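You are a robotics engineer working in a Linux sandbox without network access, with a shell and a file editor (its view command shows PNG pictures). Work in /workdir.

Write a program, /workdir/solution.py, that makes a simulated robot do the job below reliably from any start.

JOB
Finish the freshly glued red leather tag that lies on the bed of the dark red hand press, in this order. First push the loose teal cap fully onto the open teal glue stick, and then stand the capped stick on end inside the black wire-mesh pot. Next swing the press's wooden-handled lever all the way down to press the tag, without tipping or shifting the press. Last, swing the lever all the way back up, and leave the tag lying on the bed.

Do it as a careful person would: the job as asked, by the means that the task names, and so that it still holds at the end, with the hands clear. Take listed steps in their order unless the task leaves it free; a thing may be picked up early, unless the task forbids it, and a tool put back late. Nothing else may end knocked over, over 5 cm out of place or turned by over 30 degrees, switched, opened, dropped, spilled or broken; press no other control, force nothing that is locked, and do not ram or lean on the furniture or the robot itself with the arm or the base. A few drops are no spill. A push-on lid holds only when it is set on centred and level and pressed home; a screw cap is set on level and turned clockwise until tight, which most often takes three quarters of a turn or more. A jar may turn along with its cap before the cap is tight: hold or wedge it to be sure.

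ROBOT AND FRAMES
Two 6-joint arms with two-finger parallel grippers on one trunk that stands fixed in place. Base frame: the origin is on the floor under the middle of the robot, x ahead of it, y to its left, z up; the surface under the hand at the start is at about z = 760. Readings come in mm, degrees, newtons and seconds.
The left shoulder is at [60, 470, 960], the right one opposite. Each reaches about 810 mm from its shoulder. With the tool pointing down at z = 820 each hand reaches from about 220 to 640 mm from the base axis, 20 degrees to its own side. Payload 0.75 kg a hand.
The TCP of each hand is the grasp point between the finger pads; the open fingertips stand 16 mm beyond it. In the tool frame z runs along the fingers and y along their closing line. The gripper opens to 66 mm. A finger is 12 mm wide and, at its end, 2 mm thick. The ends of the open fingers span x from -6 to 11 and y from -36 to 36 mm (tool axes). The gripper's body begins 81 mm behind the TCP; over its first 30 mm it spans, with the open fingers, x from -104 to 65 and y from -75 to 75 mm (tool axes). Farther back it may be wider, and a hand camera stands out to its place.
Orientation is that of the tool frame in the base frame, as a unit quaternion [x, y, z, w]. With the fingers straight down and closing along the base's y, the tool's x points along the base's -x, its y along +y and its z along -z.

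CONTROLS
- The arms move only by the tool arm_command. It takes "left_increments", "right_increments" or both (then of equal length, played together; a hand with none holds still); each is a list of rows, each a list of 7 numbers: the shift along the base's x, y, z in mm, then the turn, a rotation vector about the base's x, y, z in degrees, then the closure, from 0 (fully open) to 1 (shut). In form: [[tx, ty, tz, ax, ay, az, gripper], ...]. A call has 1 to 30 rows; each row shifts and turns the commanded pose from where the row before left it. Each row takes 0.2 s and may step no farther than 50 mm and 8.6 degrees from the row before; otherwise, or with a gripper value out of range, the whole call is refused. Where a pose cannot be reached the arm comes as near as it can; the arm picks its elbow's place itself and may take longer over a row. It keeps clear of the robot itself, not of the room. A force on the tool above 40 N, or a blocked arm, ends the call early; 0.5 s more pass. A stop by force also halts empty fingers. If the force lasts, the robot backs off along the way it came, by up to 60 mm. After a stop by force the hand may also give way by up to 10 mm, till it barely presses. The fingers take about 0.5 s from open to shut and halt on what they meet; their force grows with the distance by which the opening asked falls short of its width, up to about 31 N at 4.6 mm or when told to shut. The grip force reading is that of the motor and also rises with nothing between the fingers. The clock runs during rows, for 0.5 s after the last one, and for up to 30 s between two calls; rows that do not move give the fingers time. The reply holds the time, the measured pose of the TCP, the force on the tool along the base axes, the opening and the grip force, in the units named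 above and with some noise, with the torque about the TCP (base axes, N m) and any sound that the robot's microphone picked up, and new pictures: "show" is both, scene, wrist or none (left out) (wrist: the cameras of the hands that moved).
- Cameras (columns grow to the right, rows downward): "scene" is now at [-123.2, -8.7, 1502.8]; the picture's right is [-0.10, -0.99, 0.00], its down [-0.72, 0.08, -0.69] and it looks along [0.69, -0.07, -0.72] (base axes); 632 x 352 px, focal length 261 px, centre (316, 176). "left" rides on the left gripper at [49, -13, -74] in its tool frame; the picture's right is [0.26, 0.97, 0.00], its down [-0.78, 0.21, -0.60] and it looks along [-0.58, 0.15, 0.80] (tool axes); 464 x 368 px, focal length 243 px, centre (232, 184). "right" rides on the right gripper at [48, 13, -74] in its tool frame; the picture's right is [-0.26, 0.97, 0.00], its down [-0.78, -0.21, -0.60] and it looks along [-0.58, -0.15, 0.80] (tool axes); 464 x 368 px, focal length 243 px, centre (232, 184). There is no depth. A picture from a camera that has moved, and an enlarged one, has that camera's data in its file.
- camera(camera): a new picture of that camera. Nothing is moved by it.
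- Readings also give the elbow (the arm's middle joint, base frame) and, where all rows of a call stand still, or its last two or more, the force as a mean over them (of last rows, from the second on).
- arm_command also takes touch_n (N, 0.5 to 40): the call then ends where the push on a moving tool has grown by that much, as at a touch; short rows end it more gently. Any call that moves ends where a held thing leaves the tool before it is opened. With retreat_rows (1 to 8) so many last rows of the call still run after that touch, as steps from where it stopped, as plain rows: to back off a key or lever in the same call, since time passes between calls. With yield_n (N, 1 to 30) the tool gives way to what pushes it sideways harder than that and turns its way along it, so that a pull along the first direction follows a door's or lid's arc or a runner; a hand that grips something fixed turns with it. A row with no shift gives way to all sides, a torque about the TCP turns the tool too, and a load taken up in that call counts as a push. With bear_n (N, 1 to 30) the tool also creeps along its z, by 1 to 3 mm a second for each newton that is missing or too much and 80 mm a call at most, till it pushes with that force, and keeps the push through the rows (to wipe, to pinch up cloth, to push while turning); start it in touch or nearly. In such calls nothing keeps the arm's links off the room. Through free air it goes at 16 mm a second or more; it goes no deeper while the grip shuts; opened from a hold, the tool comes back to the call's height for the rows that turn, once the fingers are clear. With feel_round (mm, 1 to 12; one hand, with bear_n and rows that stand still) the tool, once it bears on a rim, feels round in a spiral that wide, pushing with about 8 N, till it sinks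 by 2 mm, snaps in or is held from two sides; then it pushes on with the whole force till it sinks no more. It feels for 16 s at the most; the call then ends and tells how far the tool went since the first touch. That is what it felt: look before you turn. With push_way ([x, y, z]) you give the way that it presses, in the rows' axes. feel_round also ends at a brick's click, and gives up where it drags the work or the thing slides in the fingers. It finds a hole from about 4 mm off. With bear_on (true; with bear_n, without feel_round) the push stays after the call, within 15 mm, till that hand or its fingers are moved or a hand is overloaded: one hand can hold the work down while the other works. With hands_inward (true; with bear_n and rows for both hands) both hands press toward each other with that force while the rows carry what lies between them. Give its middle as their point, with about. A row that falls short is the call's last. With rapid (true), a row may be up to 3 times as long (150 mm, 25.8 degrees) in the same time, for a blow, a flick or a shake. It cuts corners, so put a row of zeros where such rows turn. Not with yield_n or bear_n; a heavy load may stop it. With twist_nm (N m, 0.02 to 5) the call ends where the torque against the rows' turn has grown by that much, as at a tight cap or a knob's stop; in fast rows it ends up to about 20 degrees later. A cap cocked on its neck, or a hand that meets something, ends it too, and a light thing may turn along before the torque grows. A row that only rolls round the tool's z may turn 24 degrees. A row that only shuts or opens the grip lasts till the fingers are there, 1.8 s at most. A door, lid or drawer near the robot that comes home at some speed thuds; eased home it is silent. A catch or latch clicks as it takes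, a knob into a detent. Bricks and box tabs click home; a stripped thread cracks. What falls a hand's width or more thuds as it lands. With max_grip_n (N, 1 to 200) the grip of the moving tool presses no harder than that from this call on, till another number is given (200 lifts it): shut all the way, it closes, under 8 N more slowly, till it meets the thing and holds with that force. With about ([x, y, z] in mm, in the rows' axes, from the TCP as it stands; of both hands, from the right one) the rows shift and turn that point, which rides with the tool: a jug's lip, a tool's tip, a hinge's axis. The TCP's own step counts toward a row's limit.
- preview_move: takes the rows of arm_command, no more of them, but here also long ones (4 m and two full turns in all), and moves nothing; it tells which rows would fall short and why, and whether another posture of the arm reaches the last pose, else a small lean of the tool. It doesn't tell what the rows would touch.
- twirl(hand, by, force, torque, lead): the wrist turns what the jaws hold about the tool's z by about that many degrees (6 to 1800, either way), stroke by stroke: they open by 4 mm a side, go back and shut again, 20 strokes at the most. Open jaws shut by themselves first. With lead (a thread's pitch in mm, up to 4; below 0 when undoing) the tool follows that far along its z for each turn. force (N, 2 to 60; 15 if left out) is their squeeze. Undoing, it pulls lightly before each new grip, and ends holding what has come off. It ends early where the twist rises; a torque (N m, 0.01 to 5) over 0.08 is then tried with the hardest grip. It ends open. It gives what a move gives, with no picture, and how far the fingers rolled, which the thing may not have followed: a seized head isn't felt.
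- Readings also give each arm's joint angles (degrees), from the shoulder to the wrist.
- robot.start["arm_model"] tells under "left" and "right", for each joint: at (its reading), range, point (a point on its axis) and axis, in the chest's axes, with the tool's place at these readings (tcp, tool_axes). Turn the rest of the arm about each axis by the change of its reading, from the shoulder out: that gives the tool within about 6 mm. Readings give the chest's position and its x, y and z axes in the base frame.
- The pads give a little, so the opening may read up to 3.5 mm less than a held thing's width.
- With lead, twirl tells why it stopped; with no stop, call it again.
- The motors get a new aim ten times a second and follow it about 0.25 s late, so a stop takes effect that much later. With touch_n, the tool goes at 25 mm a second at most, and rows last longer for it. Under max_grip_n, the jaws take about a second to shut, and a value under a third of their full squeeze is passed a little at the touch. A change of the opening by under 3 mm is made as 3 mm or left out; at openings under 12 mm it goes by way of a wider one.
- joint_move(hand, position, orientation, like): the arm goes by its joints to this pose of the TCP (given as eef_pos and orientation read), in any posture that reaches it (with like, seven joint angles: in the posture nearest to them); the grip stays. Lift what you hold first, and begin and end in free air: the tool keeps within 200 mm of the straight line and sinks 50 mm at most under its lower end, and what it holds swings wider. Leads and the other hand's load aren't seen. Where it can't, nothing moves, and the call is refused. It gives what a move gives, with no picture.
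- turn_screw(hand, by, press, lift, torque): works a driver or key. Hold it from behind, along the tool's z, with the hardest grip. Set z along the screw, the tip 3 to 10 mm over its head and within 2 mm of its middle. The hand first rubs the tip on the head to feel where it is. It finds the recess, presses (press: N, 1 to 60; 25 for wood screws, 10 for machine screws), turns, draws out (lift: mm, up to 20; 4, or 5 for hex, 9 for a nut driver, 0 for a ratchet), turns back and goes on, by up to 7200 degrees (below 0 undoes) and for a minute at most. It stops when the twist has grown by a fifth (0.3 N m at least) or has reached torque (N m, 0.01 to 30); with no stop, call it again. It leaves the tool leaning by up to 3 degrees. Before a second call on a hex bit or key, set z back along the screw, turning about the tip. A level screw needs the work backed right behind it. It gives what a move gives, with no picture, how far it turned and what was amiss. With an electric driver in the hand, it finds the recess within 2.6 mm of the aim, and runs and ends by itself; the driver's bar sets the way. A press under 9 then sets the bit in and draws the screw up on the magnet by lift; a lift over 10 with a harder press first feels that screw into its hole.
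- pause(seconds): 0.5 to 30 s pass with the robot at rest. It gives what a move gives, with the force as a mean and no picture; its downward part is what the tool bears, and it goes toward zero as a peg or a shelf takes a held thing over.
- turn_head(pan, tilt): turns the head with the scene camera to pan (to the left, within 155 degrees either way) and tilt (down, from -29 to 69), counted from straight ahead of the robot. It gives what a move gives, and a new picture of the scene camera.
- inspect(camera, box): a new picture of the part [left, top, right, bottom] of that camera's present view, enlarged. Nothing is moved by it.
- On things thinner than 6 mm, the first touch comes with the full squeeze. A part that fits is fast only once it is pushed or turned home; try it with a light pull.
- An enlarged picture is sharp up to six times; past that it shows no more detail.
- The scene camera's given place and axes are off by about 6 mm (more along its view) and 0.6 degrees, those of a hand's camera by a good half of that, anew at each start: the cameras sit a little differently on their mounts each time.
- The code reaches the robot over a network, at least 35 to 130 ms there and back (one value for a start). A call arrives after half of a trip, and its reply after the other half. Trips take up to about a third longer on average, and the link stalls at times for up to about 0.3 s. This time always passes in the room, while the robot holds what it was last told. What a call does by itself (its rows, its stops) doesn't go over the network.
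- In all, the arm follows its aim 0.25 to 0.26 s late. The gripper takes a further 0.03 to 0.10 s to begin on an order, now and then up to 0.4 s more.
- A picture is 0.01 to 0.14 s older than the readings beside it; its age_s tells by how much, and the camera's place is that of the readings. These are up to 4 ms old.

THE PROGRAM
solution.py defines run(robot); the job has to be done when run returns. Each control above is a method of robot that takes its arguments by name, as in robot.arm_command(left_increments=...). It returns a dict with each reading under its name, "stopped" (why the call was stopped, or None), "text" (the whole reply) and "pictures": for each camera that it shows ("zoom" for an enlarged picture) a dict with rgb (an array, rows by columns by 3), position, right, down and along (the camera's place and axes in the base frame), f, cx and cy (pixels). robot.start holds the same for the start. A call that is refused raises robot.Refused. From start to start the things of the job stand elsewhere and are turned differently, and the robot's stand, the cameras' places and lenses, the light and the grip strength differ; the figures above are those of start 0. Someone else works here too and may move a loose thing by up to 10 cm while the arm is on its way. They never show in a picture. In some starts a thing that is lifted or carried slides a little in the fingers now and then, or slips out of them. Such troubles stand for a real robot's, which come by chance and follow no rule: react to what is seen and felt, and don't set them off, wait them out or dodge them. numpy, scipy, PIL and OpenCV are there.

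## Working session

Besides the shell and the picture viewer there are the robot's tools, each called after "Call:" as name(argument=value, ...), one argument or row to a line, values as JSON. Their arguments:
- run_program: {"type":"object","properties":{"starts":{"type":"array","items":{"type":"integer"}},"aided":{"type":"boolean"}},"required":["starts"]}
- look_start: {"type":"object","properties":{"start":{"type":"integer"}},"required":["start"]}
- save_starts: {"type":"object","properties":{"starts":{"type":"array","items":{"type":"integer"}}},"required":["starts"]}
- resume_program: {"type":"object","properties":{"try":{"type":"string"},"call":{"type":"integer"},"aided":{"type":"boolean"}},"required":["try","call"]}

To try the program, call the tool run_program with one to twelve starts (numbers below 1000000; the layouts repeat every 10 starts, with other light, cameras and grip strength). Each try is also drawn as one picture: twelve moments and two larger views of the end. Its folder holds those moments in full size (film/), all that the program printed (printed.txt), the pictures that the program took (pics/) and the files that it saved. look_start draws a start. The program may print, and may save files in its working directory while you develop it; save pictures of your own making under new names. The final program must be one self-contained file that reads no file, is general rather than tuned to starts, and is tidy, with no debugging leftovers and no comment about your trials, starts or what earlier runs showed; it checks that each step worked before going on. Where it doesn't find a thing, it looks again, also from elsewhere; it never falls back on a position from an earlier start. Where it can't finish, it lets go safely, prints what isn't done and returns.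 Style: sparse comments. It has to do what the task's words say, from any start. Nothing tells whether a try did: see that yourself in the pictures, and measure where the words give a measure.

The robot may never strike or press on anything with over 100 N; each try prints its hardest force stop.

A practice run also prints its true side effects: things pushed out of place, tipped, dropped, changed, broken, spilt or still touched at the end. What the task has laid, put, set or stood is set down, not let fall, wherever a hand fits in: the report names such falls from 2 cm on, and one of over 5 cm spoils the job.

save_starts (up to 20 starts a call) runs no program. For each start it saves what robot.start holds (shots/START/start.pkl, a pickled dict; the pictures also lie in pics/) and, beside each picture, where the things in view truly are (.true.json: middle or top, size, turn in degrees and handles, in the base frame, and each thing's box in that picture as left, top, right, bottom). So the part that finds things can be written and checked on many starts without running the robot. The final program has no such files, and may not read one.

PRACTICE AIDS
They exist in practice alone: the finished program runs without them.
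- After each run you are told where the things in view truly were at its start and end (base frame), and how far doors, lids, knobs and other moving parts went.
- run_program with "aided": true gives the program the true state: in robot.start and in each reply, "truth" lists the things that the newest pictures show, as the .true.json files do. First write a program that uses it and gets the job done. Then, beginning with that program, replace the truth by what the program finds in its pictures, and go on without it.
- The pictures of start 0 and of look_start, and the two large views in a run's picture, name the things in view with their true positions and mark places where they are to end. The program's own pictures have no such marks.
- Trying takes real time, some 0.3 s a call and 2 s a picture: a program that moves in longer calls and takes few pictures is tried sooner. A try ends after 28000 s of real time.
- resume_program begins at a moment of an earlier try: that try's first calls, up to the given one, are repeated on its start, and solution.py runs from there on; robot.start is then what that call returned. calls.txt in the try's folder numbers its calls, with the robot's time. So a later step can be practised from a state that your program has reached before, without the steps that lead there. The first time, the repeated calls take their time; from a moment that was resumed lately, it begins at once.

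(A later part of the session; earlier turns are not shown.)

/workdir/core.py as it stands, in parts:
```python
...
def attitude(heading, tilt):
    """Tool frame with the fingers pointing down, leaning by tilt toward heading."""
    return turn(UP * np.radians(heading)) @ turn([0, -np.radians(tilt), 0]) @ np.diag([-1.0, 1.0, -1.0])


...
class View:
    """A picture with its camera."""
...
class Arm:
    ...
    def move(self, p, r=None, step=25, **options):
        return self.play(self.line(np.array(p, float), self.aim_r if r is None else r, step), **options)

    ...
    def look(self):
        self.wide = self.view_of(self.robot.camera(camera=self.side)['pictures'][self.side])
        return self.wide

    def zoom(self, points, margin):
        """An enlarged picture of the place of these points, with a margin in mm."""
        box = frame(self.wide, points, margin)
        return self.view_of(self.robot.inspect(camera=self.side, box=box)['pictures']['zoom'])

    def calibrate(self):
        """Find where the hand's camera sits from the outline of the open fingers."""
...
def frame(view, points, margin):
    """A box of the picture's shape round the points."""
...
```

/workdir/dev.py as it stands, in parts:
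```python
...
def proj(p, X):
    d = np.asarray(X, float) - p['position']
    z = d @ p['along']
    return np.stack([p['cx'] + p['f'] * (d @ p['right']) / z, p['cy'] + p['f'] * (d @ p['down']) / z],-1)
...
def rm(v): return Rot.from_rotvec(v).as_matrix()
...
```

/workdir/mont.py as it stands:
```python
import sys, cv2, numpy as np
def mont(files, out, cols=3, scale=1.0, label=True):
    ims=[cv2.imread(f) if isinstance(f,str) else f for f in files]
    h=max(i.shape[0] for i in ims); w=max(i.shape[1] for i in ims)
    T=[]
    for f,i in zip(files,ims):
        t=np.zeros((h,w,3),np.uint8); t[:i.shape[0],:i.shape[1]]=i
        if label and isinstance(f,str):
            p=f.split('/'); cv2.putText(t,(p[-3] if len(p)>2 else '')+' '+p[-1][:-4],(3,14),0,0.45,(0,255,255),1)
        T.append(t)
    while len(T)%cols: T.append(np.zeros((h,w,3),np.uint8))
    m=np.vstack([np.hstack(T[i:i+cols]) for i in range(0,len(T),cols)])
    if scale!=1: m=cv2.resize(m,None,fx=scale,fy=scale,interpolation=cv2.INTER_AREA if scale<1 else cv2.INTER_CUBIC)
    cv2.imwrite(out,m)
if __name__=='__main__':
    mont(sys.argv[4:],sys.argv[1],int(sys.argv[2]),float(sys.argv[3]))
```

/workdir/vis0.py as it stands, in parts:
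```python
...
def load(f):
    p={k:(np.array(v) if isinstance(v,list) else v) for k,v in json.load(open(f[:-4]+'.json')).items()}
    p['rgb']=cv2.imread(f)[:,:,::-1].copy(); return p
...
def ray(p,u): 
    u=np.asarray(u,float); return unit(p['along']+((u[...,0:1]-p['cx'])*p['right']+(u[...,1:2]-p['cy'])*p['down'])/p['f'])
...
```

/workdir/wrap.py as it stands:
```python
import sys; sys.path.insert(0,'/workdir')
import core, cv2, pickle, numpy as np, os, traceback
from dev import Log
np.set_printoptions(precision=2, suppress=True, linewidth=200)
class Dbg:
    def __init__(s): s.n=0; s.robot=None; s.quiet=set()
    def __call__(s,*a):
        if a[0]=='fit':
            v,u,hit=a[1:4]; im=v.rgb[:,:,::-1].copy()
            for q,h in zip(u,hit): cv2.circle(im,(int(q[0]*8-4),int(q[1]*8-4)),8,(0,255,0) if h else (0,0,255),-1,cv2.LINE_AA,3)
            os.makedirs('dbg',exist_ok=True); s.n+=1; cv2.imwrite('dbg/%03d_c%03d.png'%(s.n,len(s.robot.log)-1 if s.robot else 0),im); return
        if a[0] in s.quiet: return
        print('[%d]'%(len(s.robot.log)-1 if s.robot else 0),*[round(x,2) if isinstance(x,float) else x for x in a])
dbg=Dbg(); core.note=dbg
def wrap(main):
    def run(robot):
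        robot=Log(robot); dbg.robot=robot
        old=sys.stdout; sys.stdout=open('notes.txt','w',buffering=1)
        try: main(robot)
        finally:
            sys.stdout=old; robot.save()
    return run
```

View /workdir/v/a.png

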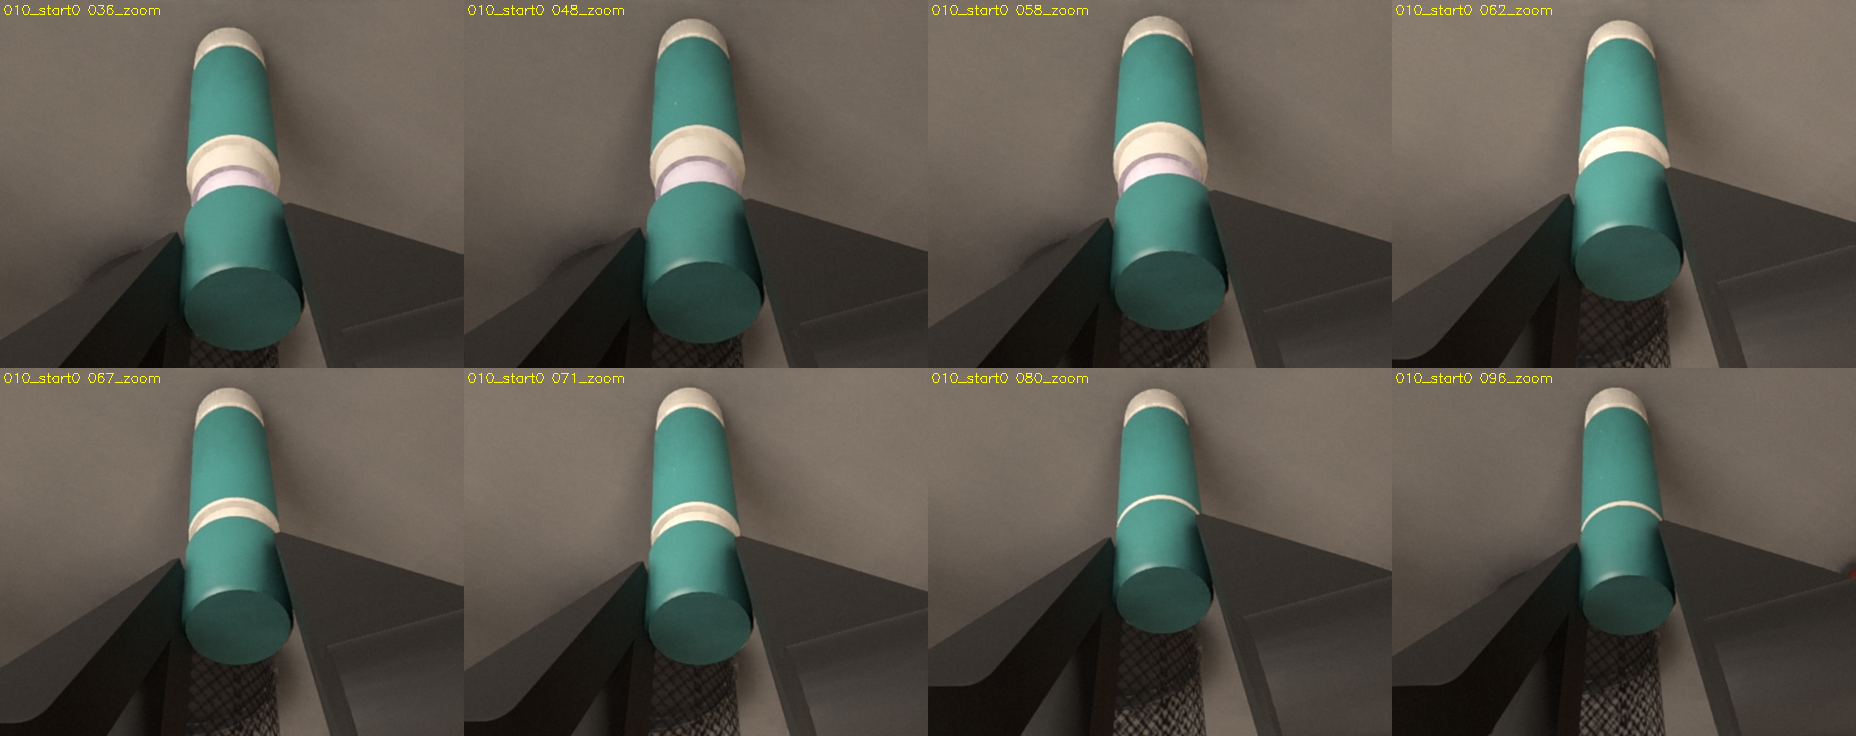

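```bash
cd /workdir; cp solution.py t_cap.py; python3 -c "
import pickle
L=pickle.load(open('runs/010_start0/log.pkl','rb'))
ks=set()
for i,(n,k,r) in enumerate(L):
    new=set(r)-ks; ks|=new
    if new and i: print(i,{k:r[k] for k in new})
    if 56<=i<=72 and n=='arm_command': print(i,r['right_eef_pos'],r['right_wrist_force'],np.array(k['right_increments']).sum(0).round(1) if (np:=__import__('numpy')) else 0)
print(L[60][2]['text'])
"; grep -n "" runs/010_start0/calls.txt | sed -n '64,70p'
cat > solution.py <<'EOF'
import sys; sys.path.insert(0,'/workdir')
from wrap import *
from core import *
def main(robot):
    print(robot.start.keys())
    for i in range(4):
        r=robot.arm_command(right_increments=[[0,0,8,0,0,0,1]],show='wrist')
        tr={t['name']:t for t in r['truth']}
        print(r['right_eef_pos'],r['right_wrist_force'],[(tr[k]['centre'],tr[k]['tilt'],tr[k].get('size')) for k in tr if 'glue' in k])
run=wrap(main)
EOF
```

```text
1 {"left joints allow a turn about the tool's z of": [190.0, -160.0]}
2 {'taken': ''}
3 {"right joints allow a turn about the tool's z of": [170.0, -170.0]}
6 {'4.83 times; it has an f, cx and cy of its own': ''}
11 {'4.04 times; it has an f, cx and cy of its own': ''}
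16 {'3.47 times; it has an f, cx and cy of its own': ''}
17 {'right_mean force': [9.18, 7.93, -3.69], 'left_mean force': [4.78, -4.44, 1.88]}
20 {'4.38 times; it has an f, cx and cy of its own': ''}
23 {'4.22 times; it has an f, cx and cy of its own': ''}
32 {'2.50 times; it has an f, cx and cy of its own': ''}
40 {'2.44 times; it has an f, cx and cy of its own': ''}
48 {'2.37 times; it has an f, cx and cy of its own': ''}
56 {'2.26 times; it has an f, cx and cy of its own': ''}
57 [470.5, -71.3, 847.3] [-17.9, -17.1, 0.7] [ 3.8  2.7  1.6  0.4 -0.5 -0.1  1. ]
58 [470.5, -71.0, 847.3] [-13.1, -12.4, 0.9] [-0.5  1.2  1.9  0.1 -0.1  0.1  1. ]
60 {'2.24 times; it has an f, cx and cy of its own': ''}
61 [471.0, -70.4, 847.0] [-16.3, -14.3, 3.2] [ 0.9  0.1 -4.5 -0.2  0.2 -0.1  1. ]
62 [472.0, -69.7, 847.0] [-16.7, -17.3, 3.5] [-1.3  2.  -1.3 -0.   0.   0.2  1. ]
64 {'2.18 times; it has an f, cx and cy of its own': ''}
65 [473.5, -68.4, 842.9] [-16.1, -15.2, 0.7] [ 2.  -1.  -6.1 -0.3  0.3 -0.3  1. ]
66 {'heard': 'snap'}
66 [472.4, -69.8, 839.8] [9.2, 8.6, 8.0] [-3.3 -1.6 -1.9 -0.4  0.4  0.1  1. ]
68 {'1.99 times; it has an f, cx and cy of its own': ''}
69 [472.4, -69.7, 839.7] [-5.9, -5.5, 7.6] [ 1.8  2.7  0.9  0.2 -0.4 -0.   1. ]
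70 [472.4, -69.5, 839.8] [-6.9, -8.7, 7.5] [-0.7  0.9  0.   0.  -0.   0.1  1. ]
72 {'2.02 times; it has an f, cx and cy of its own': ''}
84 {'1.96 times; it has an f, cx and cy of its own': ''}
87 {'1.94 times; it has an f, cx and cy of its own': ''}
2.24 times; it has an f, cx and cy of its own
64:64 40.1 s inspect
65:65 41.0 s arm_command
66:66 41.8 s arm_command
67:67 41.8 s camera
68:68 41.9 s inspect
69:69 42.8 s arm_command
70:70 43.5 s arm_command
```

Call:
resume_program(
  try="runs/010_start0",
  call=66,
  aided=true,
)

```text
start 0: the program ran to its end; ended at 45 s after 4 calls; force stops 0; side effects: glue stick/cap is still touched; picture: runs/011_start0/film.png
truly, at the start (base frame, mm): glue stick middle [470.0, -64.0, 797.0], turned 147.0 degrees; tool pot middle [571.0, -29.0, 809.0], turned 40.0 degrees; press lever middle [491.0, 100.0, 902.0], turned to -48.0 degrees (shut -48.0, open 1.0); glue cap middle [430.0, -150.0, 770.0], turned -90.0 degrees; red leather blank middle [498.0, 100.0, 791.0], turned -90.0 degrees; embossing press middle [467.0, 100.0, 792.0], turned -90.0 degrees; torn envelope middle [547.0, -190.0, 782.0], turned -90.0 degrees
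truly, at the end (base frame, mm): glue stick middle [464.0, -70.0, 801.0], turned 148.0 degrees; tool pot middle [571.0, -29.0, 809.0], turned 40.0 degrees; press lever middle [491.0, 100.0, 902.0], turned to -48.0 degrees (shut -48.0, open 1.0); glue cap middle [464.0, -69.0, 833.0], turned -82.0 degrees; torn envelope middle [547.0, -190.0, 782.0], turned -90.0 degrees; red leather blank middle [498.0, 100.0, 791.0], turned -90.0 degrees; embossing press middle [467.0, 100.0, 792.0], turned -90.0 degrees; leaf charm packet middle [625.0, -189.0, 768.0], turned -90.0 degrees; seed bead bag middle [634.0, -188.0, 788.0], turned -90.0 degrees; bead organiser middle [601.0, -300.0, 787.0], turned -90.0 degrees; gold star snap box middle [557.0, -355.0, 773.0], turned -91.0 degrees; teal eyelet setter middle [743.0, -227.0, 858.0], turned 99.0 degrees; bronze flower snap box middle [633.0, -355.0, 773.0], turned -90.0 degrees; yellow eyelet setter middle [715.0, -338.0, 840.0], turned -90.0 degrees; organiser lid middle [751.0, -301.0, 854.0], turned to 144.1 degrees (shut 0.0, open 144.0); microfibre cloth middle [387.0, 483.0, 763.0], its own corners [[265.0, 609.0, 763.0], [260.0, 370.0, 764.0], [502.0, 363.0, 763.0], [506.0, 601.0, 763.0]], 100% lying open
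truly, parts that move: press lever turns from -48 (shut) to 1 (open) degrees: -48 at the start, -48 to -48 on the way, -48 at the end; organiser lid turns from 0 (shut) to 144 (open) degrees: 144.1 at the start, 144.1 to 144.1 on the way, 144.1 at the end
```

```bash
cd /workdir; D=$(ls -d runs/*_start0* | tail -1); cat $D/notes.txt
```

```text
dict_keys(['stopped', 'text', 'clock', 'left_eef_pos', 'left_orientation', 'left_wrist_force', 'left_moment', 'left_finger_gap', 'left_grasp_force', 'left_joint angles', 'left_elbow', 'right_eef_pos', 'right_orientation', 'right_wrist_force', 'right_moment', 'right_finger_gap', 'right_grasp_force', 'right_joint angles', 'right_elbow', "right joints allow a turn about the tool's z of", 'chest position', 'chest axes', 'head pan, tilt', 'heard', 'truth', 'pictures', 'arm_model'])
[471.4, -70.8, 839.5] [6.7, 5.7, 3.6] [([470.0, -64.0, 797.0], 0, [20.0, 20.0, 74.0]), ([470.0, -64.0, 829.0], 0, [20.0, 20.0, 21.0])]
[468.6, -73.8, 840.1] [-10.9, -11.0, -2.6] [([467.0, -67.0, 797.0], 0, [20.0, 20.0, 74.0]), ([467.0, -67.0, 829.0], 0, [20.0, 20.0, 21.0])]
[467.0, -75.1, 841.8] [-6.9, -7.4, -5.1] [([465.0, -69.0, 798.0], 1, [20.0, 20.0, 74.0]), ([466.0, -68.0, 831.0], 1, [20.0, 20.0, 21.0])]
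[466.3, -76.2, 844.3] [-5.3, -5.5, -7.5] [([464.0, -70.0, 801.0], 1, [20.0, 20.0, 74.0]), ([464.0, -69.0, 833.0], 1, [20.0, 20.0, 21.0])]
```

```bash
cd /workdir
cat > solution.py <<'EOF'
import sys; sys.path.insert(0,'/workdir')
from wrap import *
from core import *
def main(robot):
    L,R=Arm(robot,'left'),Arm(robot,'right')
    L.calibrate(); R.calibrate()
    R.move([260,-330,1100],attitude(20,0))
    L.move([260,330,1100],attitude(-20,0))
    s=View(robot.turn_head(pan=0,tilt=50)['pictures']['scene'])
    robot.inspect(camera='scene',box=frame(s,np.array([[360,100,760],[450,100,980.]]),30))
    L.move([450,330,1000],attitude(-80,50))
    L.move([470,260,900],attitude(-90,55),rest=2)
    L.look(); L.zoom(np.array([[360,100,760],[575,100,760],[440,100,980.]]),10)
    L.move([470,280,1000],attitude(-80,50))
    L.move([330,150,1060],attitude(0,20))
    L.move([400,100,1030],attitude(0,10),rest=2)
    L.look(); L.zoom(np.array([[360,100,760],[575,100,760],[440,100,980.]]),10)
run=wrap(main)
EOF
```

```text
(no output)
```

Call:
run_program(
  starts=[0],
  aided=true,
)

```text
start 0: the program ran to its end; ended at 19 s after 15 calls; force stops 0; side effects: none; picture: runs/012_start0/film.png
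truly, at the start (base frame, mm): glue stick middle [470.0, -64.0, 797.0], turned 147.0 degrees; tool pot middle [571.0, -29.0, 809.0], turned 40.0 degrees; press lever middle [491.0, 100.0, 902.0], turned to -48.0 degrees (shut -48.0, open 1.0); glue cap middle [430.0, -150.0, 770.0], turned -90.0 degrees; red leather blank middle [498.0, 100.0, 791.0], turned -90.0 degrees; embossing press middle [467.0, 100.0, 792.0], turned -90.0 degrees; torn envelope middle [547.0, -190.0, 782.0], turned -90.0 degrees
truly, at the end (base frame, mm): glue stick middle [470.0, -64.0, 797.0], turned 147.0 degrees; tool pot middle [571.0, -29.0, 809.0], turned 40.0 degrees; press lever middle [491.0, 100.0, 902.0], turned to -48.0 degrees (shut -48.0, open 1.0); red leather blank middle [498.0, 100.0, 791.0], turned -90.0 degrees; embossing press middle [467.0, 100.0, 792.0], turned -90.0 degrees; glue cap middle [430.0, -150.0, 770.0], turned -90.0 degrees; gilding wax lid middle [600.0, 330.0, 778.0], turned -90.0 degrees; gilding wax tin middle [600.0, 330.0, 770.0], turned -90.0 degrees; torn envelope middle [547.0, -190.0, 782.0], turned -90.0 degrees; purple gem jar middle [542.0, -247.0, 782.0], turned -90.0 degrees; gold star snap box middle [557.0, -355.0, 773.0], turned -91.0 degrees
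truly, parts that move: press lever turns from -48 (shut) to 1 (open) degrees: -48 at the start, -48 to -48 on the way, -48 at the end
```

```bash
cd /workdir; D=$(ls -d runs/*_start0 | tail -1); cat $D/notes.txt; ls $D/pics/*.png | tail -6; python3 -c "
import cv2,glob
from mont import mont
f=sorted(glob.glob('$D/pics/*zoom.png'))
mont([cv2.resize(cv2.imread(f[1]),None,fx=2,fy=2,interpolation=cv2.INTER_CUBIC),cv2.resize(cv2.imread(f[2]),None,fx=2,fy=2,interpolation=cv2.INTER_CUBIC)],'v/a.png',2)"
```

```text
[1] mount [ 1.34  1.14 -0.12 -0.44 -0.98 -0.57] 0.98
[2] mount [ 1.99  4.35 -4.8  -0.24 -0.12  0.36] 0.95
runs/012_start0/pics/006_scene.png
runs/012_start0/pics/007_zoom.png
runs/012_start0/pics/011_left.png
runs/012_start0/pics/012_zoom.png
runs/012_start0/pics/017_left.png
runs/012_start0/pics/018_zoom.png
```

View /workdir/v/a.png

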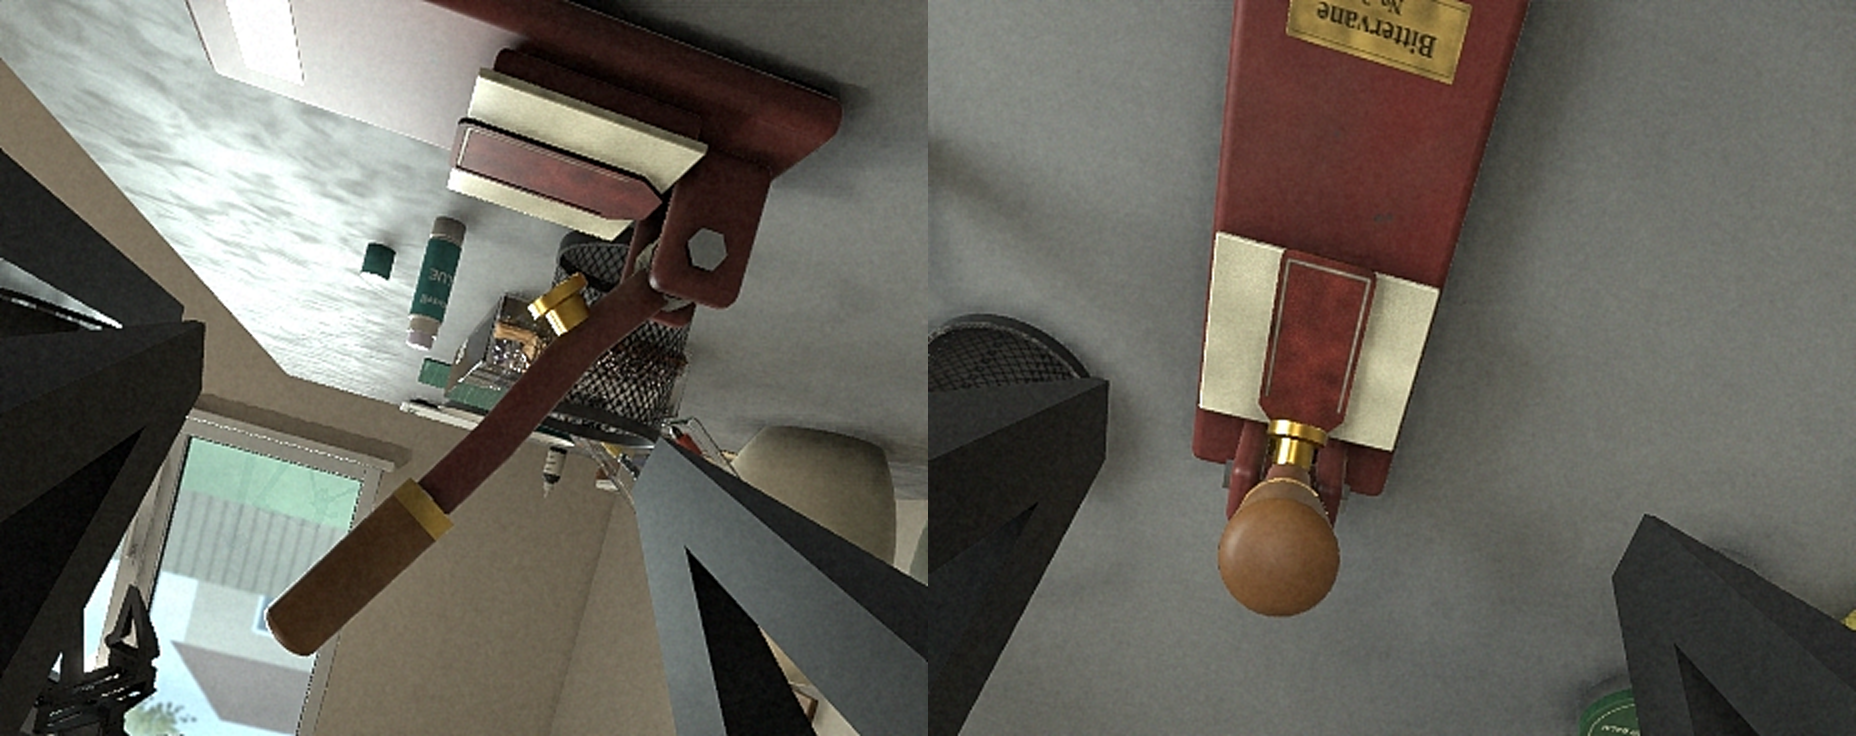

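```bash
cd /workdir; cat > lev0.py <<'EOF'
from vis0 import *
def cor(p,x):
    q=dict(p); R=rm(x[3:6]/100)
    for k in ('right','down','along'): q[k]=R@p[k]
    q['position']=p['position']+x[:3]; return q
p=load('runs/012_start0/pics/012_zoom.png'); p2=load('runs/012_start0/pics/018_zoom.png')
def res(x):
    yb,bx0,bx1,by,bz=x[12:]
    X=np.array([[460,118,792],[460,82,792],[536,100,792],[550,yb,810],[470,-64,834],[470,-64,760],[430,-150,781],[bx0,100+by,bz],[bx1,100+by,bz],[bx0,100-by,bz]])
    U=np.array([[461,121],[452,168],[661,200],[707,250],[421,345],[452,221],[376,276],[481,75],[707,149],[447,189]])/2
    X2=np.array([[460,118,792],[460,82,792],[bx0,100+by,bz],[bx1,100+by,bz],[bx0,100-by,bz],[bx1,100-by,bz],[550,yb,810],[550,200-yb,810]])
    U2=(np.array([[1377,271],[1284,249],[1440,290],[1394,450],[1217,234],[1200,406],[1349,491],[1224,473]])-[928,0])/2
    return np.r_[(proj(cor(p,x[:6]),X)-U).ravel(),(proj(cor(p2,x[6:12]),X2)-U2).ravel(),x[:12]*.03]
r=least_squares(res,np.r_[np.zeros(12),124,460,532,44,790]); print(r.x,r.fun.round(1))
q=cor(p,r.x[:6])
for n,u in dict(f1=(412,479),f2=(453,520),w1=(392,496),w2=(436,540),e1=(270,604),e2=(314,652),tip=(277,642),die=(555,293),die2=(580,277),die3=(529,310),a1=(560,338),a2=(590,360),b1=(640,277),b2=(660,305)).items():
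    d=ray(q,np.array(u)/2); X=q['position']+d*(100-q['position'][1])/d[1]; rel=X-[550,100,810]
    print(n,X,'lever frame (out,up)',(np.array([[-np.cos(.8378),0,np.sin(.8378)],[np.sin(.8378),0,np.cos(.8378)]])@rel))
for n,u in dict(c1=(216,72),c2=(838,100)).items():
    for z in (772,776,780):
        d=ray(q,np.array(u)/2); print(n,q['position']+d*(z-q['position'][2])/d[2])
q2=cor(p2,r.x[6:12]); print(q2['position'], q2['f'])
for u in ((1287,35),(1453,84),(1470,6)):
    d=ray(q2,(np.array(u)-[928,0])/2); print(q2['position']+d*(777-q2['position'][2])/d[2])
EOF
python3 lev0.py
```

```text
[  3.25   3.45   0.33  -5.64  -0.52  -1.3    9.55   0.88  13.17   5.14   7.29  -0.15 126.   461.63 534.01  43.04 790.29] [ 0.6 -0.1 -0.9 -0.8 -2.8  3.6  2.2 -2.4  0.5  0.   0.1 -0.3  0.  -0.3 -0.5  0.2  0.3  0.1  0.6 -0.2  0.4  0.3 -0.1 -0.5 -0.3  0.  -0.3 -0.8 -0.3 -0.1 -0.6  0.2 -0.8  2.   2.1 -1.1  0.1  0.1  0.
 -0.2 -0.  -0.   0.3  0.   0.4  0.2  0.2 -0. ]
f1 [473.   100.   910.05] lever frame (out,up) [125.87   9.72]
f2 [491.44 100.   921.17] lever frame (out,up) [121.8   30.86]
w1 [467.35 100.   917.86] lever frame (out,up) [135.46  10.75]
w2 [487.07 100.   929.9 ] lever frame (out,up) [131.21  33.45]
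e1 [433.37 100.   966.88] lever frame (out,up) [194.63  18.29]
e2 [452.94 100.   980.97] lever frame (out,up) [192.01  42.26]
tip [438.95 100.   980.19] lever frame (out,up) [200.78  31.35]
die [507.65 100.   831.58] lever frame (out,up) [ 44.38 -17.04]
die2 [515.2  100.   823.59] lever frame (out,up) [ 33.39 -16.77]
die3 [499.85 100.   839.99] lever frame (out,up) [ 55.84 -17.21]
a1 [513.61 100.   846.66] lever frame (out,up) [51.59 -2.51]
a2 [526.67 100.   851.42] lever frame (out,up) [46.39 10.38]
b1 [537.11 100.   817.51] lever frame (out,up) [14.21 -4.55]
b2 [547.25 100.   825.19] lever frame (out,up) [13.13  8.12]
c1 [361.25  54.31 772.  ]
c1 [364.1  63.3 776. ]
c1 [366.95  72.29 780.  ]
c2 [564.34 154.4  772.  ]
c2 [561.15 160.42 776.  ]
c2 [557.97 166.43 780.  ]
[ 346.85   91.38 1110.87] 410.8
[397.44  71.82 777.  ]
[397.3  129.64 777.  ]
[375.17 128.65 777.  ]
```

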